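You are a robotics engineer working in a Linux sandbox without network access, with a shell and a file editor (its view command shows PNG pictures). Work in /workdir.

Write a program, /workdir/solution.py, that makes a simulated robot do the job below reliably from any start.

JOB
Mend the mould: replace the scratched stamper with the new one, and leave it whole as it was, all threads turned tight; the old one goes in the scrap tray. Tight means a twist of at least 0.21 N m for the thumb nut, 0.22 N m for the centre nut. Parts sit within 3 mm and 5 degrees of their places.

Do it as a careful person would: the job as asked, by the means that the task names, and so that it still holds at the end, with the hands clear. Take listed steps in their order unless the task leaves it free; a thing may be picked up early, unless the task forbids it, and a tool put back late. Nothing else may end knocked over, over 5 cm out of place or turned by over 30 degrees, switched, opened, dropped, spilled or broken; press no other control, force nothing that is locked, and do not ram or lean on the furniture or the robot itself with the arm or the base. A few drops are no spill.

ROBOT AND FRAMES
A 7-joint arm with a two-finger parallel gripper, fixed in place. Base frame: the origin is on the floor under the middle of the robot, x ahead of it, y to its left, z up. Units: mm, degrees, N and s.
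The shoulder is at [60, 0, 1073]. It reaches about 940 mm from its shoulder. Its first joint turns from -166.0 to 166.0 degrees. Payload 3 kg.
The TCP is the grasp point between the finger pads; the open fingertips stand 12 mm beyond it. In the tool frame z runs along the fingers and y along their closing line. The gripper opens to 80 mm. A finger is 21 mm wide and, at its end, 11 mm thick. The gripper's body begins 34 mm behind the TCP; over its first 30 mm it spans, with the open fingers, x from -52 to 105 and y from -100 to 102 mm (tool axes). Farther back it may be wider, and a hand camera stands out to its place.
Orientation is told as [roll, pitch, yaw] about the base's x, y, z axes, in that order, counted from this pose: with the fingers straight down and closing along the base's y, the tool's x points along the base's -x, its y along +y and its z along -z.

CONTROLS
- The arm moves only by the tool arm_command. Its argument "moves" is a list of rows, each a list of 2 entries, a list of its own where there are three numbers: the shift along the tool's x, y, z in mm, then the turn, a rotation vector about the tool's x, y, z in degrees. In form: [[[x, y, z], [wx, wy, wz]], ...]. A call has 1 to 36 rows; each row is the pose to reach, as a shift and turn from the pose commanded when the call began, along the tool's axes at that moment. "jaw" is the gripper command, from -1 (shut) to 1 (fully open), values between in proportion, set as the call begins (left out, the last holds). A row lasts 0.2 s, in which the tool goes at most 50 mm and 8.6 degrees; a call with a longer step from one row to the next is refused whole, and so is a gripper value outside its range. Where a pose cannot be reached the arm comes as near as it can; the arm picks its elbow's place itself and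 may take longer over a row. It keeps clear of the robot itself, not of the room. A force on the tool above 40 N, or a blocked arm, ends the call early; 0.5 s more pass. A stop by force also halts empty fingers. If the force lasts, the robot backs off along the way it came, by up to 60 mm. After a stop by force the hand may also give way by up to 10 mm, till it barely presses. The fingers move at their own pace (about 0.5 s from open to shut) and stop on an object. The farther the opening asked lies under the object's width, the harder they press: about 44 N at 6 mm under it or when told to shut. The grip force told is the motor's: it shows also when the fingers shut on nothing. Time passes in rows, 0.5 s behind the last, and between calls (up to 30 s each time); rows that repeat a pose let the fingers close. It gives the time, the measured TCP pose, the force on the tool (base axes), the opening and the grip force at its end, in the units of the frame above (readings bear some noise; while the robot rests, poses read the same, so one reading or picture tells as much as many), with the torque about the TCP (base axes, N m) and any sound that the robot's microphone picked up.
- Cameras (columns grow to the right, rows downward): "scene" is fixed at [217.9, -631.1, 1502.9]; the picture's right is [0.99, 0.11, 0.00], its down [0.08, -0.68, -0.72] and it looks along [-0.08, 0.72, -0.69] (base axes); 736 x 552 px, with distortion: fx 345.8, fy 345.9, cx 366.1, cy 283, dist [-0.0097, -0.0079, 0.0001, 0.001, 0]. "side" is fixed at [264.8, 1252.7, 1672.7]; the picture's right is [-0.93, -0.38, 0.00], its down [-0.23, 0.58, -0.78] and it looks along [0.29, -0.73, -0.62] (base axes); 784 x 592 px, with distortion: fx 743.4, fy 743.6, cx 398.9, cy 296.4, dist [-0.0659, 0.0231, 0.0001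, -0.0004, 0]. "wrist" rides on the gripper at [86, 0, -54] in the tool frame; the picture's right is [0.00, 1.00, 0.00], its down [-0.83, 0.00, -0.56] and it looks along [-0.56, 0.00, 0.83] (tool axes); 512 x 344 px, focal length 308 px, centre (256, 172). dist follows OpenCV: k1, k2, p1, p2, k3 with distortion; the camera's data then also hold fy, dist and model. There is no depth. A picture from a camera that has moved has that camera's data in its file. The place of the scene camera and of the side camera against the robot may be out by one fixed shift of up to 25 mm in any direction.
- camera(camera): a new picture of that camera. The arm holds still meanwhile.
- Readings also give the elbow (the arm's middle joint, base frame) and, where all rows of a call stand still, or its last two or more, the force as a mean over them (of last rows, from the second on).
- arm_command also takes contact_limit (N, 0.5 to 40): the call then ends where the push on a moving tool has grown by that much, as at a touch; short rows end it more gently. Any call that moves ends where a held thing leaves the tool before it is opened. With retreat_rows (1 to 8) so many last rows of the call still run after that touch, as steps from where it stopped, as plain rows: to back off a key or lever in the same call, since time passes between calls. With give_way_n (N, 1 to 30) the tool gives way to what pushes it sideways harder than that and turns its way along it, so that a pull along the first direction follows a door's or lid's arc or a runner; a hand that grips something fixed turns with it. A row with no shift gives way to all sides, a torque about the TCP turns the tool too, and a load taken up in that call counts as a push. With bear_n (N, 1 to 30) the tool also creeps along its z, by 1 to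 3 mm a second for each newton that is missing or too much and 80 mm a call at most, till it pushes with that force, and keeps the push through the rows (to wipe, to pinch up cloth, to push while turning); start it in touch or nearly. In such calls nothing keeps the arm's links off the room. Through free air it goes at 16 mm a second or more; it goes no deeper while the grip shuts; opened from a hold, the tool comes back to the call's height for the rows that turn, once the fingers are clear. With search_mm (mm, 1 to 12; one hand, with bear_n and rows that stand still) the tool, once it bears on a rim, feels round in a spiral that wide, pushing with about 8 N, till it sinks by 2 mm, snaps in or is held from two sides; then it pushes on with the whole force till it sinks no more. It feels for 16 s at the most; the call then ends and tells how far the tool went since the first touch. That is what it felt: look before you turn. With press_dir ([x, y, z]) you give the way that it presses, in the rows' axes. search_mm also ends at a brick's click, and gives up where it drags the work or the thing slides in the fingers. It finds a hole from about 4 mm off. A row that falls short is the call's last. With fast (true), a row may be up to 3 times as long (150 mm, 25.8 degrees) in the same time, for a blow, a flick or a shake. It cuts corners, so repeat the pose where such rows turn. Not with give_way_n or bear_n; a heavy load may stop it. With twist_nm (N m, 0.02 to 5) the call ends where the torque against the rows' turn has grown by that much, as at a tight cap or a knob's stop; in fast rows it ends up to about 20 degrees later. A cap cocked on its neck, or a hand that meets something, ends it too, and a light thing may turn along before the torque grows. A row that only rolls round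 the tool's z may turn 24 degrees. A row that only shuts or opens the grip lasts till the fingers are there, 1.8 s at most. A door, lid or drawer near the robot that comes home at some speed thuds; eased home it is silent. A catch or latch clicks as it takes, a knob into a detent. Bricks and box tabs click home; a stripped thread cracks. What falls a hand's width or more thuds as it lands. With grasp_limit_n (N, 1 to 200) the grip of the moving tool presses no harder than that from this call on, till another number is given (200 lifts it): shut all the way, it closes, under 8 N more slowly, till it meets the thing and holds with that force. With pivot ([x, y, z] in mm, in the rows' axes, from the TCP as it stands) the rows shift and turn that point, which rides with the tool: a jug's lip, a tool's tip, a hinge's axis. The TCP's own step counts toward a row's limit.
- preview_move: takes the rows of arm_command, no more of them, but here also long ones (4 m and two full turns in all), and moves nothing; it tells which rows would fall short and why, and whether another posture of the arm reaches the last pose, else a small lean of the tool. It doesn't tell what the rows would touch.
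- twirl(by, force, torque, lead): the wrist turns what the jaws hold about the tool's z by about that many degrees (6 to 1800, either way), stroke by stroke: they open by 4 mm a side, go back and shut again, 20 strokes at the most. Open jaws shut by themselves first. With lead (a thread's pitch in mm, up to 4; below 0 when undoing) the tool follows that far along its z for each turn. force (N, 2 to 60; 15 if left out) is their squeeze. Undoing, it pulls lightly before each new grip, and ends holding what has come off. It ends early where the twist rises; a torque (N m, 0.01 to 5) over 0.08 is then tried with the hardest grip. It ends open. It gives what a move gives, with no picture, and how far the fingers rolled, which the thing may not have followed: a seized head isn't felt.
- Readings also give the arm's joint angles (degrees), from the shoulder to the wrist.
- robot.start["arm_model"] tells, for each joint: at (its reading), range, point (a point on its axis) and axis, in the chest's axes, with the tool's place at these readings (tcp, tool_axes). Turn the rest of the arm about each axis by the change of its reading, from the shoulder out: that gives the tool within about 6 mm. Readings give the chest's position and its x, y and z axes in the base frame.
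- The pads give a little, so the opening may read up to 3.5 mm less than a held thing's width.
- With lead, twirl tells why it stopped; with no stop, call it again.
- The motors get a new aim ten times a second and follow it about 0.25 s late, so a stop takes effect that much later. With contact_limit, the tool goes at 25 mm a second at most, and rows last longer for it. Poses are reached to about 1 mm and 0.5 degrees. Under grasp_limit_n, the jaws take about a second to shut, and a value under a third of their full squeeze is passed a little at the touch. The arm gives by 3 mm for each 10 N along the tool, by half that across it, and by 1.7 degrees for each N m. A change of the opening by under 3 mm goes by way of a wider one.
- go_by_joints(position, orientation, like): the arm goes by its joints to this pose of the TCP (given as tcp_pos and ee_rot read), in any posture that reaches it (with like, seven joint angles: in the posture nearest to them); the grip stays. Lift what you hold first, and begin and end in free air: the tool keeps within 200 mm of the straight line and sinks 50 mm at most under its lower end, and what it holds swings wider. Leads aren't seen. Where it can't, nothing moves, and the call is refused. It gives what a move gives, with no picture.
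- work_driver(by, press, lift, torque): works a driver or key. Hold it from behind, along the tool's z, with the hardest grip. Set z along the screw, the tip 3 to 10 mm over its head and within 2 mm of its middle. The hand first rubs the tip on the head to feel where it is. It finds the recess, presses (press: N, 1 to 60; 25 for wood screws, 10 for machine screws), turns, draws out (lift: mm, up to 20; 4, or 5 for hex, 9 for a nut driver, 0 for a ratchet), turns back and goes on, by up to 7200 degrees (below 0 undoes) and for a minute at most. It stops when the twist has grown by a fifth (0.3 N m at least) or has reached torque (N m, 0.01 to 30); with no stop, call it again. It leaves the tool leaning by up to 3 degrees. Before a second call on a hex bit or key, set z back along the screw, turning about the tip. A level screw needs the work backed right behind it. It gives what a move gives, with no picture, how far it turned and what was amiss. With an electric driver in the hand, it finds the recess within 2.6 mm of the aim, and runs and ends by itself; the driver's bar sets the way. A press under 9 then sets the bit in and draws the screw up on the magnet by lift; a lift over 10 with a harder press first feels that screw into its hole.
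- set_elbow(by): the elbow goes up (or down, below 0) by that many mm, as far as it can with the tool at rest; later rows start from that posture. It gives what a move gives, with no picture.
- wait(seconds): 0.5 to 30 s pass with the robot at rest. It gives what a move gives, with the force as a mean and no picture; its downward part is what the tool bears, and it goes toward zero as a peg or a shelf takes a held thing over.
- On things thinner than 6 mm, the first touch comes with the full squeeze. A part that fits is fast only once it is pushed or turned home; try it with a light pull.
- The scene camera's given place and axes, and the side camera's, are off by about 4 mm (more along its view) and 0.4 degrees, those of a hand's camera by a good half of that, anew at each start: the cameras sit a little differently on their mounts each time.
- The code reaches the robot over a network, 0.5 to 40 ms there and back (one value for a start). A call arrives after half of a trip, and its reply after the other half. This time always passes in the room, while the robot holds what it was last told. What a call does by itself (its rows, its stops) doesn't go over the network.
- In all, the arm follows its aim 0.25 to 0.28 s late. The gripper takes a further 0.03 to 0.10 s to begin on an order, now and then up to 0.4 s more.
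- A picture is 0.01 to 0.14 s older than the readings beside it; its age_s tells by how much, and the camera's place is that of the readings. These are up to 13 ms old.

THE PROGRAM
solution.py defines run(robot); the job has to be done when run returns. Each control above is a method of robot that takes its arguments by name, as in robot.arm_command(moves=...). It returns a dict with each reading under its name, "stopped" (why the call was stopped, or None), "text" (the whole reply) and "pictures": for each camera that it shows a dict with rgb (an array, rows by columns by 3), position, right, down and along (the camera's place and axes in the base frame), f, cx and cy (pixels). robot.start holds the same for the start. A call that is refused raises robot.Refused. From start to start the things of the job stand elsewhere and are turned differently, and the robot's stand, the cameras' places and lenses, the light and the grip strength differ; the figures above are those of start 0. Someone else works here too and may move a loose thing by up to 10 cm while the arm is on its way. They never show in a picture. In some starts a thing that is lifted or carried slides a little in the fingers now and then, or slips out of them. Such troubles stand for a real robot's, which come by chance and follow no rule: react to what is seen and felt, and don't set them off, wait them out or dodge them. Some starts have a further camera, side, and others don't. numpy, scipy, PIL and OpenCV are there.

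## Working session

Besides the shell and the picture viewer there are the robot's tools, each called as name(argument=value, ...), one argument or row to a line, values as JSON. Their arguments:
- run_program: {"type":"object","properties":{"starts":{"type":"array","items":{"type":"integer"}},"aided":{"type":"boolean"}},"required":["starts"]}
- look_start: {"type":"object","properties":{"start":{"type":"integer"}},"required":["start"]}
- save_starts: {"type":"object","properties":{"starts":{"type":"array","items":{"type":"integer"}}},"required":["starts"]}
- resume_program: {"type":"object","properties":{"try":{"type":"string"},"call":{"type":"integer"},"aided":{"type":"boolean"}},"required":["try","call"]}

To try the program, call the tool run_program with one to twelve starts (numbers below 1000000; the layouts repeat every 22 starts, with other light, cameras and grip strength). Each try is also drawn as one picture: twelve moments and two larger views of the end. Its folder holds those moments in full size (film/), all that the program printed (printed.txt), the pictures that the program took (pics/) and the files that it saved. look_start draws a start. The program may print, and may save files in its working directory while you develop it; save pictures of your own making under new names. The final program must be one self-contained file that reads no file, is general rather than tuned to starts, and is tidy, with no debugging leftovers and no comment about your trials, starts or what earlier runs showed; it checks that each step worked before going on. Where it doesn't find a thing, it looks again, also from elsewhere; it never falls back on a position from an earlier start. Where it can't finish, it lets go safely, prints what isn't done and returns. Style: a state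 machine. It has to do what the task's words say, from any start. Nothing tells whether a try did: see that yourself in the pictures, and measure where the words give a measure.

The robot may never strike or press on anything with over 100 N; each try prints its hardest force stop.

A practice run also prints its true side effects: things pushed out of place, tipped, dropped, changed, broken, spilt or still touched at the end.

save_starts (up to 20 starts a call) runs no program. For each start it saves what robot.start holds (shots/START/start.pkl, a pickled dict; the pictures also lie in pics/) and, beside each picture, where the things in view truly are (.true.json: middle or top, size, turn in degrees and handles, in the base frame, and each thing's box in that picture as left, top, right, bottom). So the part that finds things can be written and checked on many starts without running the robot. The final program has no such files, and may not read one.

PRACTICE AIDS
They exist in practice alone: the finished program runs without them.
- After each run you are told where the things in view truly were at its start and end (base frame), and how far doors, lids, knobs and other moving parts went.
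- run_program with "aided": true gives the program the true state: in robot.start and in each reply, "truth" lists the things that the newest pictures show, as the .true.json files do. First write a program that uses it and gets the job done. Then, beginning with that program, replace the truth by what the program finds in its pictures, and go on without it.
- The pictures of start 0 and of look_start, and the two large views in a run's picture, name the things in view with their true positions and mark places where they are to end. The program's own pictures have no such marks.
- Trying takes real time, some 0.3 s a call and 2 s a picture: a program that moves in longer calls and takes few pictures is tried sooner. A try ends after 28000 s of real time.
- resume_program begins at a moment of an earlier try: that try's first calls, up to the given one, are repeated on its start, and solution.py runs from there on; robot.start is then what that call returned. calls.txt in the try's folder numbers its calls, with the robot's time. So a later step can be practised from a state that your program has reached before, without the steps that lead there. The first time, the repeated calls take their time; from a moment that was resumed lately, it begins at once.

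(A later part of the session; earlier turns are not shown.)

```bash
cd /workdir; cat src/c_vision.py
```

```text
# ---------------------------------------------------------------- seeing

@lru_cache(maxsize=None)
def hand_points(width, step=4.0):
    """Points on the lower side of the hand in the tool frame: (fingertips, the rest)."""
    def sheet(xs, ys, z, step):
        x, y = np.meshgrid(*[np.linspace(lo, hi, int((hi - lo) / step) + 2) for lo, hi in (xs, ys)])
        half = np.stack([x.ravel(), y.ravel(), np.full(x.size, z)], axis=1)
        return np.vstack([half, half * [1, -1, 1]])

    inner = width / 2
    tips = [sheet((-10.5, 10.5), (inner, inner + out), z, step) for out, z in ((11, 12), (13, 3), (14, -6))]
    rest = [sheet((-11, 11), (inner + 14, inner + out), z, 2 * step) for out, z in ((21, -14), (28, -24))]
    rest += [sheet((x, x), (0, np.interp(x, (-54, -36, 36, 108), (45, 102, 102, 22))),
                   np.interp(x, (-54, -24, 24, 108), (-40, -34, -34, -44)), 2 * step)
             for x in np.linspace(-54, 108, 19)]
    rest += [sheet((-48, 48), (0, 48), -105, 2 * step)]
    return np.vstack(tips), np.vstack(rest)


def ramp(value, start, end):
    return np.clip((value - start) / (end - start), 0.0, 1.0)


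class View:
    """A picture with its camera, as maps of edges and of the parts' colours.

    bench is the bench top's (brightness, warmth), against which colours are told; hand is the
    tool's (position, rotation, opening) for a picture from the wrist.
    """

    def __init__(self, picture, bench, pos=None, axes=None, hand=None):
        self.picture, self.hand = picture, hand
        self.pos = np.array(picture["position"], float) if pos is None else pos
        self.axes = np.array([picture[k] for k in ("right", "down", "along")]).T if axes is None else axes
        self.focus = np.array([picture["f"], picture.get("fy", picture["f"])])
        self.middle = np.array([picture["cx"], picture["cy"]]) - 0.5
        self.lens = np.r_[picture.get("dist", []), np.zeros(5)][:5]
        rgb = picture["rgb"].astype(np.float32)
        self.tone = cv2.GaussianBlur(np.sqrt(rgb), (0, 0), 0.7)
        self.clear = np.zeros(rgb.shape[:2], np.float32)
        self.clear[3:-3, 3:-3] = 1.0
        if hand:
            self.mask_fingers(*hand)
        red, green, blue = np.moveaxis(np.log(cv2.GaussianBlur(rgb, (0, 0), 1.0) + 2.0), 2, 0)
        self.light, self.warmth, self.green = np.exp(green), red - blue, green - (red + blue) / 2
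        self.colours = self.sort_colours(self.light / bench[0], self.warmth - bench[1], self.green)
        self.fields = {}

    def mask_fingers(self, pos, rot, width):
        outline = [(x, width / 2 + out, z) for x in (-9.0, 9.0)
                   for out, z in ((0, 11), (12, 11), (0, -10), (15, -6), (30, -24), (10, -34), (38, -34))]
        for side in (1, -1):
            self.mask(pos + (np.array(outline) * [1, side, 1]) @ rot.T)

    def mask(self, points):
        """Leaves out the part of the picture that a convex thing hides."""
        hull = cv2.convexHull(np.round(self.project(points)).astype(np.int32))
        cv2.fillConvexPoly(self.clear, hull, 0.0)
        cv2.polylines(self.clear, [hull], True, 0.0, 5)

    @staticmethod
    def sort_colours(light, warmth, green):
        plain = ramp(abs(green - 0.05), 0.16, 0.10)
        return {"bench": ramp(abs(warmth), 0.19, 0.11) * ramp(light, 0.42, 0.55) * ramp(light, 1.9, 1.6) * plain,
                "steel": ramp(warmth, 0.06, 0.16) * ramp(warmth, 0.72, 0.58) * ramp(light, 0.3, 0.42) * plain,
                "paper": ramp(warmth, 0.08, 0.16) * ramp(warmth, 0.5, 0.42) * ramp(light, 1.15, 1.3) * plain,
                "blue": ramp(warmth, -0.2, -0.36),
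                "brass": ramp(warmth, 0.85, 1.15) * ramp(green, 0.1, 0.22) * ramp(green, 1.0, 0.8),
                "red": ramp(warmth, 0.7, 1.0) * ramp(green, -0.1, -0.22),
                "black": ramp(light, 0.52, 0.36) * ramp(warmth, -0.45, -0.3) * ramp(warmth, 1.0, 0.7)}

    def project(self, points):
        local = (points - self.pos) @ self.axes
        ahead = local[..., 2:] > 0.35 * norm(local)[..., None]
        flat = np.where(ahead, local[..., :2] / np.maximum(local[..., 2:], 1e-3), 9.0)
        if self.lens.any():
            k1, k2, p1, p2, k3 = self.lens
            x, y = flat[..., 0], flat[..., 1]
            r2 = np.minimum(x * x + y * y, 2.5)
            scale = 1 + r2 * (k1 + r2 * (k2 + r2 * k3))
            flat = np.stack([x * scale + 2 * p1 * x * y + p2 * (r2 + 2 * x * x),
                             y * scale + 2 * p2 * x * y + p1 * (r2 + 2 * y * y)], axis=-1)
        return flat * self.focus + self.middle

    @staticmethod
    def read(image, pixels):
        """The nearest pixels' values; outside of the picture, those at its border."""
        rows = np.clip(pixels[..., 1] + 0.5, 0, image.shape[0] - 1).astype(np.intp)
        columns = np.clip(pixels[..., 0] + 0.5, 0, image.shape[1] - 1).astype(np.intp)
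        return image[rows, columns]

    def colour_at(self, colour, points):
        """How much these places have a colour, and whether they are in the picture."""
        pixels = self.project(points)
        seen = self.read(self.clear, pixels)
        return self.read(self.colours[colour], pixels) * seen, seen

    def edge_field(self, blur):
        """The edges' strength (0 to 1) and doubled direction as complex numbers."""
        if blur not in self.fields:
            dx, dy = (cv2.Sobel(self.tone, cv2.CV_32F, *order, scale=0.125) for order in ((1, 0), (0, 1)))
            xx, yy, xy = (dx * dx).sum(2), (dy * dy).sum(2), (dx * dy).sum(2)
            field = np.dstack([yy - xx, -2 * xy]) * (self.clear / (xx + yy + 0.05))[..., None]
            if blur:
                field = cv2.GaussianBlur(field, (0, 0), blur) * np.hypot(1.0, blur / 1.5)
            self.fields[blur] = field[..., 0] + 1j * field[..., 1]
        return self.fields[blur]

    def outline(self, shape, pos, rot, every=1):
        """A shape's edges at poses: pixels, directions as complex numbers, and weights.

        An edge against the background counts in full, one between two seen surfaces less.
        """
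        points = shape.points[::every]
        eye = np.einsum("...i,...ij->...j", self.pos - pos, rot)
        face, wall = (eye @ side[::every].T > (points * side[::every]).sum(1) for side in (shape.faces, shape.walls))
        weight = np.where(face & wall, 0.35, face | wall)
        pixels, beside = (self.project(pos[..., None, :] + p @ np.swapaxes(rot, -1, -2))
                          for p in (points, points + 0.1 * shape.tangents[::every]))
        along = (beside - pixels) @ [1.0, 1j] + 1e-9
        return pixels, along / abs(along), weight

    def match(self, shape, pos, rot, blur=0.0):
        """How well a shape at poses agrees with the picture: (edges, colours, share in view)."""
        pixels, along, weight = self.outline(shape, pos, rot, every=3)
        seen = (weight * self.read(self.clear, pixels)).sum(-1)
        edges = (weight * (self.read(self.edge_field(blur), pixels) * np.conj(along) ** 2).real).sum(-1)
        colours = 0.0
        for colour, spots in shape.spots:
            values, spots_seen = self.colour_at(colour, pos[..., None, :] + spots @ np.swapaxes(rot, -1, -2))
            colours = colours + values.sum(-1) / np.maximum(spots_seen.sum(-1), 1.0) / len(shape.spots)
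        return edges / np.maximum(seen, 1.0), colours, seen / weight.sum(-1)

    def nearest_edges(self, pixels, normals, reach):
        """The way from pixels along normals to the edge near each, and whether there is one."""
        ticks = np.arange(-reach - 1.0, reach + 1.01, 0.25)
        samples = pixels[:, None] + ticks[:, None] * normals[:, None]
        profile = np.stack([map_coordinates(self.tone[..., k], [samples[..., 1], samples[..., 0]], order=1)
                            for k in range(3)], axis=-1)
        slope, ticks = norm(profile[:, 4:] - profile[:, :-4]), ticks[2:-2]
        peaks = np.zeros_like(slope)
        peaks[:, 1:-1] = slope[:, 1:-1] * (slope[:, 1:-1] >= np.maximum(slope[:, 2:], slope[:, :-2]))
        best = np.argmax(peaks * np.exp(-(ticks / reach) ** 2), axis=1)
        strength = peaks[np.arange(len(best)), best]
        share = np.clip(slope - 0.7 * strength[:, None], 0.0, None) * (abs(ticks - ticks[best, None]) < 1.1)
        offset = (share * ticks).sum(1) / (share.sum(1) + 1e-9)
        clear = self.read(self.clear, samples[:, 0]) * self.read(self.clear, samples[:, -1])
        return offset, ramp(strength, 0.15, 0.45) * clear


def agreement(views, shape, pos, rot, blur=0.0, needs=0.6):
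    """From 0 to 1, how well a shape at poses fits the pictures; needs is the share to be in view."""
    total = shown = 0.0
    for view in views:
        edges, colours, seen = view.match(shape, pos, rot, blur)
        seen = np.minimum(seen / needs, 1.0)
        total = total + seen * (0.35 * edges + 0.25 * colours + 0.4 * edges * colours)
        shown = shown + seen
    return total / np.maximum(shown, 0.5 + 0.5 * len(views))


def peaks(places, scores, count, gap, least):
    """The places, this far apart, with the highest scores, and these scores."""
    found = []
    while len(found) < count and len(scores) and scores.max() > least:
        found.append((places[scores.argmax()], scores.max()))
        scores = np.where(apart(places, found[-1][0]) <= gap, least, scores)
    return found


def best_places(views, shape, places, count, gap, blur):
    """The places, this far apart, where an upright shape fits best, with their agreement."""
    tinted = sum(view.colour_at(shape.spots[0][0], places[:, None] + shape.spots[0][1][::4])[0].mean(1)
                 for view in views)
    places = places[np.argsort(-tinted)[:min(15000, np.count_nonzero(tinted > 0.2))]]
    if not len(places):
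        return []
    scores = np.concatenate([agreement(views, shape, places[first:first + 1500], np.eye(3), blur)
                             for first in range(0, len(places), 1500)])
    return peaks(places, scores, count, gap, 0.15)


def search_pose(views, shape, pos, rot, shift, tilt, needs=0.6, count=600):
    """Looks round a pose for the one that fits best, by drawing ever closer guesses.

    shift (x, y, z) and tilt (about the shape's x, y, z) are how far off the pose may be.
    """
    rng = np.random.default_rng(0)
    spread = np.r_[shift, tilt].astype(float)
    guesses = rng.uniform(-1.0, 1.0, (3 * count, 6)) * spread * rng.uniform(0.3, 1.0, (3 * count, 1))
    guesses[0] = 0.0
    for blur in (4.0, 4.0, 3.0, 3.0, 2.0, 2.0, 2.0, 1.0, 1.0, 1.0):
        scores = agreement(views, shape, pos + guesses[:, :3], rot @ turn(guesses[:, 3:]), blur, needs)
        best = guesses[np.argsort(-scores)[:count // 15]]
        steps = best[rng.integers(len(best), size=count)] - best[rng.integers(len(best), size=count)]
        steps = steps * rng.uniform(0.1, 0.9, (count, 1)) + rng.normal(0.0, 0.12 * blur, (count, 6))
        guesses = np.clip(np.vstack([best, best[rng.integers(len(best), size=count)] + steps]), -spread, spread)
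    return pos + best[0, :3], rot @ turn(best[0, 3:])


def fit_edges(views, shape, poses, spread, reaches=(3.0, 2.0, 1.5, 1.5)):
    """Finds the numbers x for which a shape's edges lie on those in the pictures.

    poses(x) gives the shape's pose for each view; spread is how far each number may be from 0.
    """
    def outlines(x):
        return [view.outline(shape, *pose) for view, pose in zip(views, poses(x * spread))]

    x = np.zeros(len(spread))
    for reach in reaches:
        lines = outlines(x)
        normals = [np.stack([-along.imag, along.real], axis=1) for _, along, _ in lines]
        found = [view.nearest_edges(line[0], normal, reach) for view, line, normal in zip(views, lines, normals)]
        offset = np.concatenate([f[0] for f in found])
        weight = np.concatenate([f[1] * line[2] ** 2 for f, line in zip(found, lines)])
        slopes = np.stack([np.concatenate([((moved[0] - line[0]) * normal).sum(1) for moved, line, normal
                                           in zip(outlines(x + 1e-3 * unit), lines, normals)]) / 1e-3
                           for unit in np.eye(len(x))], axis=1)
        step = np.zeros(len(x))
        for scale in reach * np.array([1.0, 0.6, 0.4, 0.3, 0.3]):
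            robust = weight / (1.0 + ((offset - slopes @ step) / scale) ** 2)
            step = np.linalg.solve(slopes.T @ (robust[:, None] * slopes) + np.eye(len(x)),
                                   slopes.T @ (robust * offset) - x)
        x = x + step
    return x * spread


def fit_pose(views, shape, pos, rot, shift, tilt):
    """Refines a pose that is right to a few pixels; shift and tilt as for search_pose."""
    x = fit_edges(views, shape, lambda x: [(pos + x[:3], rot @ turn(x[3:]))] * len(views),
                  np.r_[shift, tilt] + 1e-3)
    return pos + x[:3], rot @ turn(x[3:])


def find_pose(views, shape, pos, rot, shift, tilt, needs=0.6):
    """The pose of a shape near a guess, and its agreement with the pictures."""
    pos, rot = search_pose(views, shape, pos, rot, shift, tilt, needs)
    pos, rot = fit_pose(views, shape, pos, rot, np.minimum(shift, 5.0), np.minimum(tilt, 5.0))
    return pos, rot, float(agreement(views, shape, pos, rot, 0.0, needs))


def collar_evidence(view, pos, rot):
    """Over 0 if a picture shows a thumb nut's collar where a pose has it in sight, else under 0."""
    pixels, along, weight = view.outline(COLLAR, pos, rot)
    rim, eye = COLLAR.points, (view.pos - pos) @ rot
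    if eye[2] > HEAD_BOTTOM:
        passing = rim + (eye - rim) * (HEAD_BOTTOM - rim[:, 2:]) / (eye[2] - rim[:, 2:])
        weight = weight * (norm(passing[:, :2]) > THUMB_NUT.radius + 1.0)
    in_sight = weight * view.read(view.clear, pixels) > 0
    edges = (view.read(view.edge_field(1.0), pixels) * np.conj(along) ** 2).real[in_sight]
    return in_sight.mean() * (np.percentile(edges, 35) - 0.18) if in_sight.any() else 0.0


def tumbled_pose(views, kind, guess):
    """The pose of a part that lies near a place in whatever posture, and its agreement."""
    if kind.small:
        starts = [(np.eye(3), 25.0)] + [(turn(tip * direction(angle)), 30.0) for tip, step in
                                        ((180.0, 360), (90.0, 45), (45.0, 60), (135.0, 90))
                                        for angle in range(0, 360, step)]
        shift = (14, 14, 22)
    else:
        starts = [(np.eye(3), 6.0)] + [(turn(14.0 * direction(angle)), 13.0) for angle in range(0, 360, 60)]
        shift = (30, 30, 35)
    fits = []
    for rot, tilt in starts:
        fits.append(find_pose(views, kind.shape, guess, rot, shift, (tilt, tilt, 0)))
        if fits[-1][2] > 0.8:
            break
    pos, rot, score = max(fits, key=lambda fit: fit[2])
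    if kind is not THUMB_NUT:
        return pos, rot @ FINGERS_DOWN if rot[2, 2] < 0.0 else rot, score
    ends = [(pos, rot, score), find_pose(views, kind.shape, pos + (8.0 + HEAD_BOTTOM) * rot[:, 2],
                                         rot @ FINGERS_DOWN, (3, 3, 3), (8, 8, 0))]
    return max(ends, key=lambda fit: 0.3 * fit[2] + sum(collar_evidence(view, *fit[:2]) for view in views))


def mould_guesses(views):
    """The places within reach that look most like the mould's face, the best first."""
    places = grid(at_height(SHOULDER, 0.0), 900.0, 12.0).reshape(-1, 3)
    places = places[abs(apart(places, SHOULDER) - 620.0) < 280.0]
    places = np.vstack([places + z * UP for z in np.arange(SHOULDER[2] - 460.0, SHOULDER[2] - 120.0, 20.0)])
    found = [guess for view in views for guess in best_places([view], MOULD_FROM_AFAR, places, 2, 150.0, 2.0)]
    found = [search_pose(views, MOULD_FROM_AFAR, pos, np.eye(3), (60, 60, 50), (0, 0, 0), count=150)[0]
             for pos, _ in found] + [pos for pos, _ in found]
    scores = [sum(agreement([view], MOULD_FROM_AFAR, pos, np.eye(3), 2.0) ** 2 for view in views) for pos in found]
    guesses = []
    for k in np.argsort(scores)[::-1]:
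        if scores[k] > 0.1 and all(apart(found[k], other) > 120.0 for other in guesses):
            guesses.append(found[k])
    return guesses


class Eye:
    """The wrist camera, whose seat on the hand is measured against the mould."""

    def __init__(self, robot, arm):
        self.robot, self.arm = robot, arm
        self.bench = (120.0, -0.11)
        picture = robot.start["pictures"].get("wrist") or robot.camera(camera="wrist")["pictures"]["wrist"]
        start = View(picture, self.bench)
        self.offset = arm.rot.T @ (start.pos - arm.pos)
        self.axes = Rotation.from_matrix(arm.rot.T @ start.axes).as_matrix()

    def view(self, picture, hand):
        pos, rot, _ = hand
        return View(picture, self.bench, pos + rot @ self.offset, rot @ self.axes, hand)

    def again(self, views):
        return [self.view(view.picture, view.hand) for view in views]

    def shoot(self):
        picture = self.robot.camera(camera="wrist")["pictures"]["wrist"]
        return self.view(picture, (self.arm.pos, self.arm.rot, self.arm.width))

    def learn_bench(self, view, places):
        """Takes the bench's colour from places of which most are bare."""
        pixels = view.project(places)[view.colour_at("bench", places)[1] > 0]
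        light, warmth = view.read(view.light, pixels), view.read(view.warmth, pixels)
        alike = (abs(warmth - self.bench[1]) < 0.25) & (abs(np.log(light / self.bench[0])) < 0.6)
        if alike.sum() > 10:
            self.bench = (float(np.median(light[alike])), float(np.median(warmth[alike])))

    def aim(self, target, rot, distance):
        """Where the TCP has to be for a target to lie in the middle over the fingers."""
        ray = self.axes @ [0.0, np.sin(np.radians(-7.0)), np.cos(np.radians(-7.0))]
        return target - rot @ (distance * ray + self.offset)

    def calibrate(self, views, pos, rot):
        """Fits the camera's seat and the mould's pose together, and gives the latter."""
        starts = [find_pose([view], WHOLE_MOULD, pos, rot, (14, 14, 10), (1, 1, 2))[:2] for view in views]

        def poses(x):
            """The mould's pose as each view's uncorrected camera would see it."""
            found = []
            for view, error in zip(views, x[10:].reshape(-1, 6)):
                shift = view.hand[1] @ x[:3] + error[:3]
                back = turn(view.hand[1] @ x[3:6] + error[3:]).T
                found.append((view.pos + back @ (pos + x[6:9] - view.pos - shift), back @ turn_z(x[9]) @ rot))
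            return found

        def misfit(x):
            return np.concatenate([x / spread] + [np.r_[(p - p0) / 0.5, turn_vector(r0.T @ r) / 0.5]
                                                  for (p, r), (p0, r0) in zip(poses(x), starts)])

        spread = np.r_[[3.0] * 3, [0.5] * 3, [10.0] * 3, 3.0, ([0.4] * 3 + [0.12] * 3) * len(views)]
        rough = least_squares(misfit, np.zeros(len(spread)), loss="soft_l1", max_nfev=15).x
        rough[10:] = 0.0
        x = rough + fit_edges(views, WHOLE_MOULD, lambda x: poses(rough + x), spread)
        self.offset, self.axes = self.offset + x[:3], turn(x[3:6]) @ self.axes
        return pos + x[6:9], turn_z(x[9]) @ rot
```

```bash
cd /workdir; cat src/d_bench.py
```

```text
# ---------------------------------------------------------------- the bench

WORK_RANGE = (340.0, 860.0)     # level distances from the shoulder at which things are handled


def disc(radius):
    return cv2.getStructuringElement(cv2.MORPH_ELLIPSE, (2 * radius + 1, 2 * radius + 1))


def blobs(mask, least):
    """The connected areas of a mask that have at least so many cells, the largest first."""
    _, labels, stats, _ = cv2.connectedComponentsWithStats(mask.astype(np.uint8))
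    areas = stats[1:, cv2.CC_STAT_AREA]
    return [labels == k + 1 for k in np.argsort(-areas) if areas[k] >= least]


def filled(mask):
    """The convex hull of a mask."""
    hull = np.zeros(mask.shape, np.uint8)
    if mask.any():
        cv2.fillConvexPoly(hull, cv2.convexHull(np.argwhere(mask)[:, ::-1].astype(np.int32)), 1)
    return hull > 0


def grown(mask, cells):
    return cv2.dilate(mask.astype(np.uint8), disc(cells)) > 0


class Map:
    """Square cells over the bench."""

    def __init__(self, centre, half, cell):
        self.cell, self.places = cell, grid(centre, half, cell)
        self.shape = self.places.shape[:2]

    def index(self, points):
        cells = np.round((points[..., :2] - self.places[0, 0, :2]) / self.cell)
        cells = np.clip(cells, 0, self.shape[0] - 1).astype(np.intp)
        return cells[..., 0], cells[..., 1]

    def depth_within(self, mask):
        return self.cell * cv2.distanceTransform(np.pad(mask, 1).astype(np.uint8), cv2.DIST_L2, 5)[1:-1, 1:-1]

    def box(self, mask):
        """The smallest rectangle round a mask: its middle, its angle and its sides."""
        middle, sides, angle = cv2.minAreaRect(self.places[mask][:, :2].astype(np.float32))
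        return np.array([*middle, self.places[0, 0, 2]]), angle, np.array(sides) + self.cell


class Relief:
    """The heights of all that stands on the bench, against which poses of the hand are checked."""

    def __init__(self, cells, heights, blocked):
        self.cells, self.heights, self.blocked = cells, heights, blocked
        self.near, self.wide = cv2.dilate(heights, disc(1)), cv2.dilate(heights, disc(5))

    def gap(self, points, wide=True):
        return (points[..., 2] - (self.wide if wide else self.near)[self.cells.index(points)]).min(-1)

    def afloat(self, points, stray=3):
        """How high a thing's points are over what lies under them, leaving out a stray percentage."""
        return np.percentile(points[:, 2] - self.heights[self.cells.index(points)], stray)

    def admits(self, pos, rot, opening):
        """Whether the hand can be at a pose, with its fingertips close to things."""
        tips, rest = hand_points(opening)
        return (reachable(pos, rot) and self.gap(pos + tips @ rot.T, wide=False) > 0.6
                and self.gap(pos + rest @ rot.T) > 4.0 and not self.is_blocked(pos, rot))

    def is_blocked(self, pos, rot):
        return any(apart(pos, p) < 10.0 and np.trace(r.T @ rot) > 2.6 for p, r in self.blocked)


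class Bench:
    """What is known of the bench: where it is bare, and what stands on it."""

    def __init__(self, face, rot):
        self.face, self.rot = face, rot
        self.level = face[2] - MOULD_HEIGHT
        self.coarse = Map(at_height(face, self.level), 800.0, 4.0)
        self.fine = Map(at_height(face, self.level), 800.0, 1.5)
        self.steepness = np.zeros(self.coarse.shape)    # of the best view so far
        self.looks = {name: np.zeros(self.coarse.shape, bool) for name in ("bench", "red", "paper", "steel")}
        self.ever_bare = np.zeros(self.coarse.shape, bool)
        self.fixed = np.full(self.fine.shape, self.level, np.float32)
        self.taken = np.zeros(self.coarse.shape, bool)
        self.tray = None
        self.blocked = deque(maxlen=3)      # the latest poses that the hand did not get to
        self.stand(face, MOULD_RADIUS + 5.0, self.level + 14.0)
        self.stand(face, MOULD_RADIUS, face[2])
        self.stand(face, BOSS_RADIUS, face[2] + BOSS_TOP)
        self.stand(face, STUD_RADIUS, face[2] + CENTRE_STUD_TOP)
        for stud in STUDS:
            self.stand(face + rot @ stud, STUD_RADIUS, face[2] + STUD_TOP)

    def stand(self, centre, radius, top):
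        inside = apart(self.fine.places, centre) <= radius
        self.fixed[inside] = np.maximum(self.fixed[inside], top)

    def note(self, view):
        """Takes a picture into the map, where it looks down more steeply than the others."""
        places = self.coarse.places
        steepness = (view.pos[2] - self.level) / norm(places - view.pos)
        bare, seen = view.colour_at("bench", places)
        self.ever_bare |= bare > 0.5
        better = (seen > 0) & (steepness > np.maximum(self.steepness, 0.5))
        self.steepness[better] = steepness[better]
        for name, mask in self.looks.items():
            mask[better] = view.colour_at(name, places[better])[0] > 0.5

    def bare(self):
        """The bare bench top that is joined to the mould."""
        mask = cv2.morphologyEx(self.looks["bench"].astype(np.uint8), cv2.MORPH_CLOSE, disc(1))
        mask = cv2.morphologyEx(mask, cv2.MORPH_OPEN, disc(3)) > 0
        joined = mask | (apart(self.coarse.places, self.face) < MOULD_RADIUS + 40.0)
        return mask & blobs(joined, 1)[0]

    def top(self):
        """The bench top with what stands on it."""
        return filled(self.bare())

    def strike_out(self, place):
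        """Notes that nothing is to be put at a place."""
        self.taken[self.coarse.index(place)] = True

    def renew(self, view, centre):
        """Notes what has come to lie round a place since the bench was mapped."""
        places = self.coarse.places
        bare, seen = view.colour_at("bench", places)
        things = cv2.morphologyEx((bare < 0.2).astype(np.uint8), cv2.MORPH_OPEN, disc(1)) > 0
        near = (seen > 0) & (apart(places, centre) < 210.0)
        self.taken[near] = (things & self.bare())[near]

    def unseen_place(self, tried):
        """The middle of the largest patch within reach where the bench may go on unseen."""
        places = self.coarse.places
        out = apart(places, SHOULDER)
        things = grown(self.looks["red"] | self.looks["steel"], 1) & grown(self.bare(), 40)
        wanted = grown(self.bare() | things, 2) & (self.steepness == 0)
        wanted &= (out > WORK_RANGE[0]) & (out < WORK_RANGE[1] + 40.0) & (apart(places, self.face) < 680.0)
        for place in tried:
            wanted &= apart(places, place) > 110.0
        amount = cv2.blur(wanted.astype(np.float32), (61, 61), borderType=cv2.BORDER_CONSTANT) * 61 ** 2 * wanted
        return places[np.unravel_index(amount.argmax(), amount.shape)] if amount.max() > 30 else None

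    def add_fixtures(self, stamper):
        """Enters the mould's lugs and nipples, and paper cards as wedges that lean away from it."""
        places, off_mould = self.coarse.places, apart(self.coarse.places, self.face)
        loose = self.looks["red"] | (apart(places, stamper.pos) < stamper.kind.radius + 12.0)
        fittings = ~self.ever_bare & ~loose & (self.steepness > 0) & (off_mould < MOULD_RADIUS + 34.0)
        fittings = cv2.morphologyEx(fittings.astype(np.uint8), cv2.MORPH_OPEN, disc(2)) > 0
        heights = np.where(fittings & (off_mould > MOULD_RADIUS + 8.0), 20.0, 0.0)
        paper = self.looks["paper"] & ~loose & (off_mould > MOULD_RADIUS + 12.0)
        paper = cv2.morphologyEx(paper.astype(np.uint8), cv2.MORPH_CLOSE, disc(4))
        for card in blobs(cv2.morphologyEx(paper, cv2.MORPH_OPEN, disc(3)), 500):
            area = filled(card)
            foot = places[area][off_mould[area].argsort()[:20]].mean(0)
            back = at_height(foot - self.face, 0.0) / apart(foot, self.face)
            wedge = np.clip(1.8 * ((places - foot) @ back + 6.0), 0.0, 280.0)
            heights = np.maximum(heights, wedge * grown(area, 2))
        self.fixed = np.maximum(self.fixed, self.level + heights[self.coarse.index(self.fine.places)],
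                                dtype=np.float32)

    def open_places(self, places, margin):
        """Those of some places that lie on or near the bench top, in reach and off the card."""
        card = (self.fixed[self.fine.index(places)] > self.level + 45.0) & (apart(places, self.face) > MOULD_RADIUS)
        return places[grown(self.top(), int(margin / self.coarse.cell))[self.coarse.index(places)] & ~card
                      & (apart(places, SHOULDER) < WORK_RANGE[1] + 80.0)]

    def in_tray(self, places):
        """How far places lie inside of the tray's outline."""
        middle, angle, sides = self.tray
        return (sides / 2 - abs((places - middle) @ turn_z(angle))[..., :2]).min(-1)

    def relief(self, parts):
        heights = self.fixed.copy()
        if self.tray:
            cells = self.fine.index(grid(self.tray[0], 180.0, 1.0))
            inside = self.in_tray(self.fine.places[cells])
            tray = np.select([inside > 12.0, inside > -2.0], [TRAY_FLOOR, TRAY_RIM], 0.0)
            heights[cells] = np.maximum(heights[cells], self.level + tray)
        for part in parts:
            points = part.surface()
            np.maximum.at(heights, self.fine.index(points), points[:, 2].astype(np.float32))
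        return Relief(self.fine, heights, self.blocked)

    def room(self, parts, kept_free=()):
        """For each cell, how far it is to the nearest thing, and to the bench's edge."""
        places, top = self.coarse.places, self.top()
        taken = (~self.bare() | (self.fixed[self.fine.index(places)] > self.level + 1.0)) & top
        taken |= grown(self.taken, 1)
        if self.tray:
            taken |= self.in_tray(places) > 0.0
        for part in parts:
            off = apart(places, part.pos)
            taken |= (off < part.kind.radius) & ((off > RING_INNER) | (part.kind is not RING))
        for centre, radius in kept_free:
            taken |= apart(places, centre) < radius
        return self.coarse.depth_within(~taken), self.coarse.depth_within(top)
```

```bash
cd /workdir; sed -n 1,420p src/e_hand.py
```

```text
# ---------------------------------------------------------------- getting about

@dataclass
class Load:
    """A held part, with its pose in the tool frame."""
    part: Part
    pos: np.ndarray
    rot: np.ndarray


class Site:
    """The robot at its bench: all that is known, and the ways between poses."""

    def __init__(self, robot):
        self.robot = robot
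        self.arm = Arm(robot)
        self.eye = Eye(robot, self.arm)
        self.bench = None
        self.parts = []
        self.load = None

    def lying(self, but=None):
        held = self.load and self.load.part
        return [part for part in self.parts if part not in (but, held) and not part.lost]

    def relief(self, but=None):
        return self.bench.relief(self.lying(but))

    def load_pose(self):
        return self.arm.pos + self.arm.rot @ self.load.pos, self.arm.rot @ self.load.rot

    def lowest(self, relief, pos, rot, margin=None):
        """The least height of the TCP at which the hand and its load pass over everything.

        A wide load gets more room, since it may tip in the fingers.
        """
        if not relief:
            return -np.inf
        margin = margin or 10.0 + (0.17 * self.load.part.kind.radius if self.load else 0.0)
        points = list(hand_points(round(self.arm.width), 8.0))
        if self.load:
            points.append(self.load.pos + self.load.part.kind.hull @ self.load.rot.T)
        points = pos + np.vstack(points) @ rot.T
        return pos[2] + margin - min(relief.gap(points), points[:, 2].min() - self.bench.level - 18.0)

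    def travel(self, pos, rot):
        """Goes to a pose, or as low over it as is safe; if the arm winds up on the way, it unwinds."""
        try:
            self.pass_over(pos, rot)
        except OutOfReach:
            if self.bench:
                self.bench.blocked.append((pos, rot))
                self.unwind()
            raise

    def unwind(self):
        """Rises, sets the tool upright, and goes by the joints to the posture of the start."""
        arm, high = self.arm, self.bench.face[2] + 180.0
        for _ in range(12):
            with suppress(OutOfReach):
                arm.rise(high - 5.0, speed=60.0)
        if arm.pos[2] > high - 60.0:
            with suppress(OutOfReach):
                arm.move(arm.pos, tool_rotation(bearing(arm.pos)))
            with suppress(self.robot.Refused):
                arm.go_home()

    def pass_over(self, pos, rot):
        """Goes toward a pose, keeping above what is on the way."""
        arm = self.arm
        speed = 120.0 if self.load else 180.0
        relief = self.bench and self.relief()
        arm.rise(self.lowest(relief, arm.pos, arm.rot), speed=60.0)
        pos = at_height(pos, max(pos[2], self.lowest(relief, pos, rot)))
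        line, angle = arm.line(pos, rot)
        shares = np.r_[0.0, arm.shares(max(norm(pos - arm.pos) / (speed * ROW_TIME), angle / MAX_TURN))]
        drawn_in = np.array([excess_reach(*line(t)) for t in shares]) * (shares > 0.0) * (shares < 1.0)

        def way(t):
            place, turned = line(t)
            return place - np.interp(t, shares, drawn_in) * direction(bearing(place)), turned

        heights, rows = np.array([way(t)[0][2] for t in shares]), np.arange(len(shares))
        if self.load:
            heights = np.minimum(heights, np.maximum(heights[0] - 15.0 * rows, heights[-1] - 15.0 * rows[::-1]))
        for k in rows[:-1]:
            need = max(self.lowest(relief, *way(t)) for t in np.linspace(shares[k], shares[k + 1], 4))
            heights = np.maximum(heights, need - 15.0 * np.maximum(abs(rows - k) - 1, 0))
        arm.rise(heights[0], speed=speed)
        arm.run([(at_height(way(t)[0], z), way(t)[1]) for t, z in zip(shares[1:], heights[1:])])
        if arm.pos[2] > pos[2] + 1.0:
            arm.move(pos, rot, speed)

    def look(self, target, distance, yaw=None, lean=0.0):
        """Takes a picture of a place, from the pose nearest to the one asked that the arm can take."""
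        yaw = bearing(target) if yaw is None else yaw
        relief = self.bench and self.relief()
        options = [(abs(swing) / 25.0 + abs(tip) / 8.0 + more / 40.0, yaw + swing, lean + tip, distance + more)
                   for swing in range(-180, 180, 20) for tip in range(-48, 49, 8) for more in (0, 60, 140)
                   if -32.0 <= lean + tip <= 40.0]
        for _, yaw, lean, distance in sorted(options):
            rot = tool_rotation(yaw, lean)
            pos = self.eye.aim(target, rot, distance)
            if (reachable(pos, rot, 20.0) and apart(pos, SHOULDER) > 300.0
                    and self.lowest(relief, pos, rot) <= pos[2] and not (relief and relief.is_blocked(pos, rot))):
                self.travel(pos, rot)
                return self.shoot()
        raise Trouble("a place cannot be looked at")

    def shoot(self):
        view = self.eye.shoot()
        if self.load and self.load.part.kind.small:
            pos, rot = self.load_pose()
            view.mask(pos + 1.3 * self.load.part.kind.hull @ rot.T)
        return view


# ---------------------------------------------------------------- finding things

WELL_SEEN, SEEN = 0.66, 0.52    # agreements between a shape and its pictures


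class Scout:
    """Finds the things of the job with the cameras."""

    def __init__(self, site):
        self.site = site

    def mould_places(self):
        """Places where the mould may be: by the fixed cameras, then by looking round."""
        site = self.site
        pictures = site.robot.start["pictures"]
        yield from mould_guesses([View(picture, site.eye.bench) for picture in pictures.values()])[:2]
        out, height, ahead = apart(site.arm.pos, SHOULDER), site.arm.pos[2], bearing(site.arm.pos)
        for swing in (0.0, 35.0, 70.0, 0.0, -35.0, -70.0):
            pos = at_height(SHOULDER + max(out, 420.0) * direction(ahead + swing), height)
            site.travel(pos, tool_rotation(ahead + swing))
            scene = site.robot.camera(camera="scene")["pictures"]["scene"]
            yield from mould_guesses([site.eye.shoot(), View(scene, site.eye.bench)])[:1]

    def find_mould(self):
        """Finds the mould, and measures it and the camera's seat from all sides."""
        site = self.site
        for guess in self.mould_places():
            view = site.look(guess + 20.0 * UP, 380.0)
            pos, _ = search_pose([view], MOULD_FROM_AFAR, guess, np.eye(3), (80, 80, 80), (0, 0, 0))
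            pos, rot, score = find_pose([view], WHOLE_MOULD, pos, np.eye(3), (12, 12, 20), (0, 0, 60))
            if score > WELL_SEEN:
                break
        else:
            raise GiveUp("the mould was not found")
        site.eye.learn_bench(view, pos + circle(MOULD_RADIUS + 55.0, 90, -MOULD_HEIGHT))
        views = [view] + [site.look(pos + 10.0 * UP, 225.0, bearing(pos) + swing, lean) for swing, lean in (
            (0, 28), (-80, 24), (-80, -26), (30, -10), (95, -26), (95, 24), (175, 0))]
        pos, rot = site.eye.calibrate(site.eye.again(views), pos, rot)
        views = site.eye.again(views)
        if np.median([agreement([view], WHOLE_MOULD, pos, rot) for view in views]) < WELL_SEEN:
            raise Trouble("the mould could not be measured")
        return pos, rot, views

    def survey(self, views):
        """Looks over the bench within reach, and finds the new stamper on it."""
        site, bench, tried = self.site, self.site.bench, []
        for view in views:
            bench.note(view)
        while len(tried) < 10 and (place := bench.unseen_place(tried)) is not None:
            tried.append(place)
            views.append(site.look(place, 420.0, lean=-4.0))
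            bench.note(views[-1])
        places = bench.open_places(bench.coarse.places, 20.0)
        places = places[apart(places, bench.face) > MOULD_RADIUS + STAMPER.radius - 15.0] + STAMPER.height / 2 * UP
        guesses = [guess for view in views for guess in best_places([view], STAMPER.shape, places, 1, 0.0, 2.0)]
        if not guesses:
            raise Trouble("the new stamper was not seen")
        return max(guesses, key=lambda guess: guess[1])[0]

    def find_tray(self):
        """Measures the scrap tray by its outline; it is looked for anew each time."""
        site, bench = self.site, self.site.bench
        if bench.tray:
            guesses = [bench.tray[0]]
        else:
            guesses = [bench.coarse.box(blob)[0] for blob in blobs(bench.looks["red"], 300)[:2]]
        for guess in guesses + self.bench_places(bench.face):
            for distance in (400.0, 440.0, 480.0):
                view = site.look(guess, distance, lean=-8.0)
                cells = Map(guess, 320.0, 2.0)
                foot, rim = (view.colour_at("red", cells.places + z * UP)[0] > 0.5 for z in (2.0, TRAY_RIM))
                found = blobs(foot | rim, 1000)
                if not found:
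                    break
                guess, angle, sides = cells.box(found[0] & filled(foot) & filled(rim))
                if abs(np.sort(sides) - np.sort(TRAY_SIZE)).max() < 16.0:
                    bench.tray = (guess, angle, sides)
                    return
        raise GiveUp("the scrap tray was not found")

    def bench_places(self, centre):
        """Places from which the whole bench is seen, the nearest to a centre first."""
        bench = self.site.bench
        places = bench.open_places(grid(at_height(centre, bench.level), 800.0, 200.0), 60.0)
        return list(places[apart(places, centre).argsort()])

    def locate(self, part):
        """Finds where a loose part lies now: where it was left, else anywhere on the bench."""
        site, kind = self.site, part.kind
        if part.flat:
            view = site.look(part.pos, kind.seen_from, lean=0.0 if kind.small else -10.0)
            pos, _, score = find_pose([view], kind.shape, part.pos, part.rot, (10, 10, 0), (0, 0, 0))
            if score > WELL_SEEN:
                return self.settle(part, [view], pos, part.rot)
        part.flat = False
        start = at_height(part.pos, site.bench.level + 20.0)
        looks = [(start, 0.0), (start, 150.0)] + [(place, 0.0) for place in self.bench_places(start)[1:]]
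        looks += [(site.bench.face, swing) for swing in (-90.0, 30.0, 150.0)]
        refuted = []
        for place, swing in looks:
            view = site.look(place, 300.0 if kind.small else 400.0, bearing(place) + swing, -10.0)
            for guess in self.guesses(part, view):
                if sum(apart(guess, other) < kind.radius for other in refuted) < 2:
                    if self.examine(part, guess, tool_yaw(view.hand[1])):
                        return None
                    refuted.append(guess)
        raise GiveUp(f"the {part.name} was not found")

    def is_other(self, part, pos):
        return any(other.kind is part.kind and apart(other.pos, pos) < 0.7 * part.kind.radius
                   and abs(other.pos[2] - pos[2]) < 25.0 for other in self.site.lying(part))

    def guesses(self, part, view):
        """Places in a picture that look like a part, lying level or not."""
        bench, kind = self.site.bench, part.kind
        places = bench.open_places(grid(at_height(view.hand[0], 0.0), 420.0, 3.0 if kind.small else 6.0), 60.0)
        if kind.small:
            places[:, 2] = self.site.relief(part).wide[bench.fine.index(places)] + kind.height / 2
            places = np.vstack([places[places[:, 2] < bench.face[2] + 60.0], part.seat])
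        else:
            close = places[apart(places, bench.face) < MOULD_RADIUS + kind.radius]
            places = np.vstack([places + (bench.level + kind.height / 2) * UP]
                               + [close + (bench.level + z) * UP for z in (26.0, 46.0, 62.0, 76.0)])
        for other in self.site.lying(part):
            if kind.small and other.kind is kind and other.stage not in (Stage.LOOSE, Stage.PARKED):
                view.mask(other.pos + kind.hull)
        places = places[view.read(view.clear, view.project(places)) > 0]
        found = best_places([view], kind.shape, places, 8, kind.radius, 1.5)
        found = [guess for guess in found if guess[1] > (0.5 if kind.small else 0.25)]
        if kind.small:
            colour = kind.shape.spots[0][0]
            patch, around = (view.colour_at(colour, places[:, None] + circle(k * kind.radius, 8))[0].mean(1)
                             for k in (0.45, 1.7))
            found += [(place, 0.5 * score) for place, score in peaks(places, patch - around, 8, 30.0, 0.55)]
        found = [guess for guess in found if not self.is_other(part, guess[0])]
        found.sort(key=lambda guess: apart(guess[0], part.pos) / 1500.0 - guess[1])
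        return [place for place, _ in found[:3]]

    def examine(self, part, guess, yaw):
        """Looks at a place from two sides; true if the part is there, in whatever posture."""
        kind = part.kind
        views = [self.site.look(guess, kind.seen_from + 20.0, yaw + swing, -8.0) for swing in (35.0, -35.0)]
        pos, rot, score = tumbled_pose(views, kind, guess)
        if kind.small and score > SEEN - 0.1 and abs(rot[2, 2]) < 0.9 and not self.is_other(part, pos):
            views += [self.site.look(pos, kind.seen_from, angle_of(rot[:, 2]) + swing, -12.0) for swing in (90, -90)]
            pos, rot, score = tumbled_pose(views, kind, pos)
        relief = self.site.relief(part)
        hull = pos + kind.hull @ rot.T
        if score < SEEN or self.is_other(part, pos) or relief.afloat(hull) > 45.0 or relief.afloat(hull, 40) < -5.0:
            return False
        axis = rot[:, 2]
        rest = aligning(axis, axis[2] * UP if abs(axis[2]) > 0.7 else at_height(axis, 0.0)) @ rot
        drop = relief.afloat(pos + kind.hull @ rest.T)
        resting = find_pose(views, kind.shape, pos - drop * UP, rest, (4, 4, 0), (0, 0, 0))
        part.flat = False
        if abs(drop) < 6.0 and resting[2] > score - 0.12:
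            pos, rot, part.flat = *resting[:2], rest[2, 2] > 0.9
        self.settle(part, views, pos, rot)
        return True

    @staticmethod
    def settle(part, views, pos, rot):
        """Enters a part's pose; the ring's turn is read from its holes."""
        if part.kind is RING:
            rot = rot @ turn_z(angle_of(rot.T @ part.rot[:, 0]))
            turns = rot @ turn_z(np.arange(-60.0, 60.0, 0.5))
            scores = sum(view.match(HOLES, np.tile(pos, (len(turns), 1)), turns, 1.0)[0] for view in views)
            free = 0.0 if part.flat else 1.0
            pos, rot = fit_pose(views, HOLED_RING, pos, turns[scores.argmax()], (2, 2, 2 * free), (free, free, 2))
        part.pos, part.rot, part.lost = pos, rot, False

    def is_seated(self, part):
        """Looks whether a part sits at its place on the mould."""
        kind, site = part.kind, self.site
        for swing in (0.0, 70.0):
            view = site.look(part.seat, kind.seen_from, bearing(part.seat) + swing, 8.0 if kind.small else -10.0)
            shift, tilt = ((0.5, 0.5, 12), (0, 0, 0)) if kind.small else ((5, 5, 15), (6, 6, 0))
            pos, rot, score = find_pose([view], kind.shape, part.seat, site.bench.rot, shift, tilt)
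            if score > SEEN and norm(pos - part.seat) < 2.4 and tilt_of(rot) < 1.5:
                return True
        return False

    def is_bare(self, view, spot, radius):
        """Whether a picture shows bare bench at a spot; if it does not, the map is put right."""
        bench = self.site.bench
        places = grid(spot, radius, 3.0).reshape(-1, 3)
        places = places[(apart(places, spot) < radius) & bench.top()[bench.coarse.index(places)]]
        bare, seen = view.colour_at("bench", places)
        taken = places[(bare < 0.2) & (seen > 0)]
        if len(taken) < max(25, 0.2 * np.sqrt(seen.sum()) ** 1.5):
            return True
        bench.renew(self.site.look(spot, 400.0, lean=-18.0), spot)
        bench.strike_out(taken)
        return False


# ---------------------------------------------------------------- handling

LEANS = (0.0, 8.0, 14.0, 20.0, -10.0, -20.0, -30.0)
LEAN_RANGE = (-50.0, 27.0)      # at which the hand stays off the bench
SPARE = 12.0            # how much wider than a part the fingers open
RING_HOLE_OFF = 20.0    # the ring is held this far from a hole, which the camera then sees
GIVE, GIVE_TURN = 0.2, 2.5    # the hand yields by so many mm for each N, and degrees for each N m
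ANY_TURN = tuple(sorted(range(-180, 180, 15), key=abs))


def holds(kind, lean, angles=None):
    """The ways to hold a part, as poses of the tool in the part's frame."""
    sag = 12.0 * np.cos(np.radians(lean)) + 10.5 * abs(np.sin(np.radians(lean))) - 12.0
    height = (kind.grip_at + sag) * UP
    if kind is not RING:
        return [(height, tool_rotation(yaw, lean)) for yaw in ANY_TURN]
    return [(RING_MIDDLE * direction(angle) + height, tool_rotation(angle - 90.0 * side, lean)) for side in (1, -1)
            for angle in angles or [hole - side * RING_HOLE_OFF for hole in STUD_ANGLES]]


def strain(pos, rot):
    """How awkward a pose is for the arm."""
    return (abs(tool_roll(pos, rot) - 15.0) / 60.0 + max(0.0, apart(pos, SHOULDER) - 720.0) / 30.0
            + max(0.0, 15.0 - wrist_bend(pos, rot)) / 15.0)


class Handler:
    """Picks parts up and puts them down."""

    def __init__(self, site, scout):
        self.site, self.scout, self.arm = site, scout, site.arm
        self.kept_free = []

    def can_release(self, relief, kind, hold, pos, rots):
        return any(relief.admits(pos + rot @ hold[0], rot @ hold[1], kind.width + SPARE) for rot in rots)

    def choose_grasp(self, part, goal, rots, leans=LEANS, angles=None):
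        """A grasp of a part that also serves at a goal, with the part turned in one of some ways."""
        here, there = self.site.relief(), self.site.relief(part)
        for spare, lift in ((SPARE, 0.0), (SPARE, 1.5), (8.0, 1.5)):
            for lean in leans:
                options = [(part.pos + part.rot @ hold[0] + lift * UP, part.rot @ hold[1], hold)
                           for hold in holds(part.kind, lean, angles)]
                for pos, rot, hold in sorted(options, key=lambda option: strain(*option[:2])):
                    if (here.admits(pos, rot, part.kind.width + spare)
                            and self.can_release(there, part.kind, hold, goal, rots)):
                        return pos, rot, part.kind.width + spare
        return None

    def rough_grasp(self, part):
        """The grasp of a small part, however it lies, in which it can best be turned upright."""
        relief, axis, options = self.site.relief(), part.rot[:, 2], []
        for yaw in np.r_[ANY_TURN, angle_of(axis), angle_of(-axis)]:
            for lean in LEANS + (26.0, -42.0):
                rot = tool_rotation(yaw, lean)
                askew = abs(rot[:, 1] @ axis)
                if askew < (0.12 if abs(axis[2]) > 0.9 else 0.4):
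                    upright_at = np.degrees(np.arctan2(-rot[:, 0] @ axis, -rot[:, 2] @ axis))
                    cost = abs(upright_at - np.clip(upright_at, *LEAN_RANGE)) + 0.2 * abs(upright_at) + 60 * askew
                    options += [(cost + lift + 0.5 * abs(aside), part.pos + lift * UP + aside * rot[:, 0], rot)
                                for lift in np.arange(2.0, 13.0, 1.5) for aside in (0.0, -6.0, 6.0)]
        for spare in (SPARE, 7.0):
            for _, pos, rot in sorted(options, key=lambda option: option[0] + strain(*option[1:])):
                if relief.admits(pos, rot, part.kind.width + spare):
                    return pos, rot, part.kind.width + spare
        return None

    def drag_out(self, part):
        """Drags a small part toward open space, with the shut fingertips on top of it."""
        site, arm, bench = self.site, self.arm, self.site.bench
        relief, points = site.relief(part), part.surface()
        top, bottom = points[:, 2].max(), points[:, 2].min()
        level = (abs(relief.heights - bottom) < 6.0) & bench.top()[bench.coarse.index(bench.fine.places)]
        room, axis = bench.fine.depth_within(level), part.rot[:, 2]

        def promise(way):
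            """A round part is better dragged along its axis, so that it does not roll away."""
            rooms = room[bench.fine.index(part.pos + np.outer(np.linspace(0.0, 1.0, 9), way))]
            return rooms[-1] + 3.0 * (rooms.min() - rooms[0]) + 0.4 * abs(way @ axis)

        rots = [tool_rotation(yaw, lean) for lean in LEANS + (-42.0,) for yaw in ANY_TURN]
        touches = [(at_height(part.pos, top + 6.0 * abs(rot[2, 0])) - rot @ [-5.0 * np.sign(rot[2, 0]), 0.0, 12.0], rot)
                   for rot in rots]
        touches.sort(key=lambda touch: strain(*touch) + tilt_of(touch[1]) / 5.0)
        for way in sorted(circle(45.0, 24), key=promise, reverse=True)[:8]:
            for pos, rot in touches:
                if all(relief.admits(pos + share * way - 2.0 * UP, rot, 0.0) for share in (0.0, 0.3, 0.6, 1.0)):
                    arm.set_jaw(0)
                    site.travel(pos + 20.0 * UP, rot)
                    arm.move(pos + 6.0 * UP, rot, speed=20.0, contact_limit=3.0)
                    arm.feel(pos[2] - 4.0, force=3.0, speed=4.0)
                    arm.move(arm.pos + way, speed=12.0, pause=8, **arm.bearing_down(7.0))
                    arm.rise(arm.pos[2] + 25.0, speed=20.0, contact_limit=10.0)
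                    part.pos, part.flat, part.stage = part.pos + way, False, Stage.LOOSE
                    return
        raise Trouble(f"the {part.name} lies where the fingers cannot get at it")

    def reach_for(self, pos, rot, opening):
        """Brings the open fingers down round a part."""
        arm = self.arm
        if abs(arm.width - opening) > 2.0:
            arm.set_jaw(opening)
        self.site.travel(pos + 20.0 * UP, rot)
        if arm.move(pos, rot, speed=20.0, contact_limit=5.0):
            if arm.pos[2] > pos[2] + 3.0:
                self.site.bench.blocked.append((pos, rot))
```

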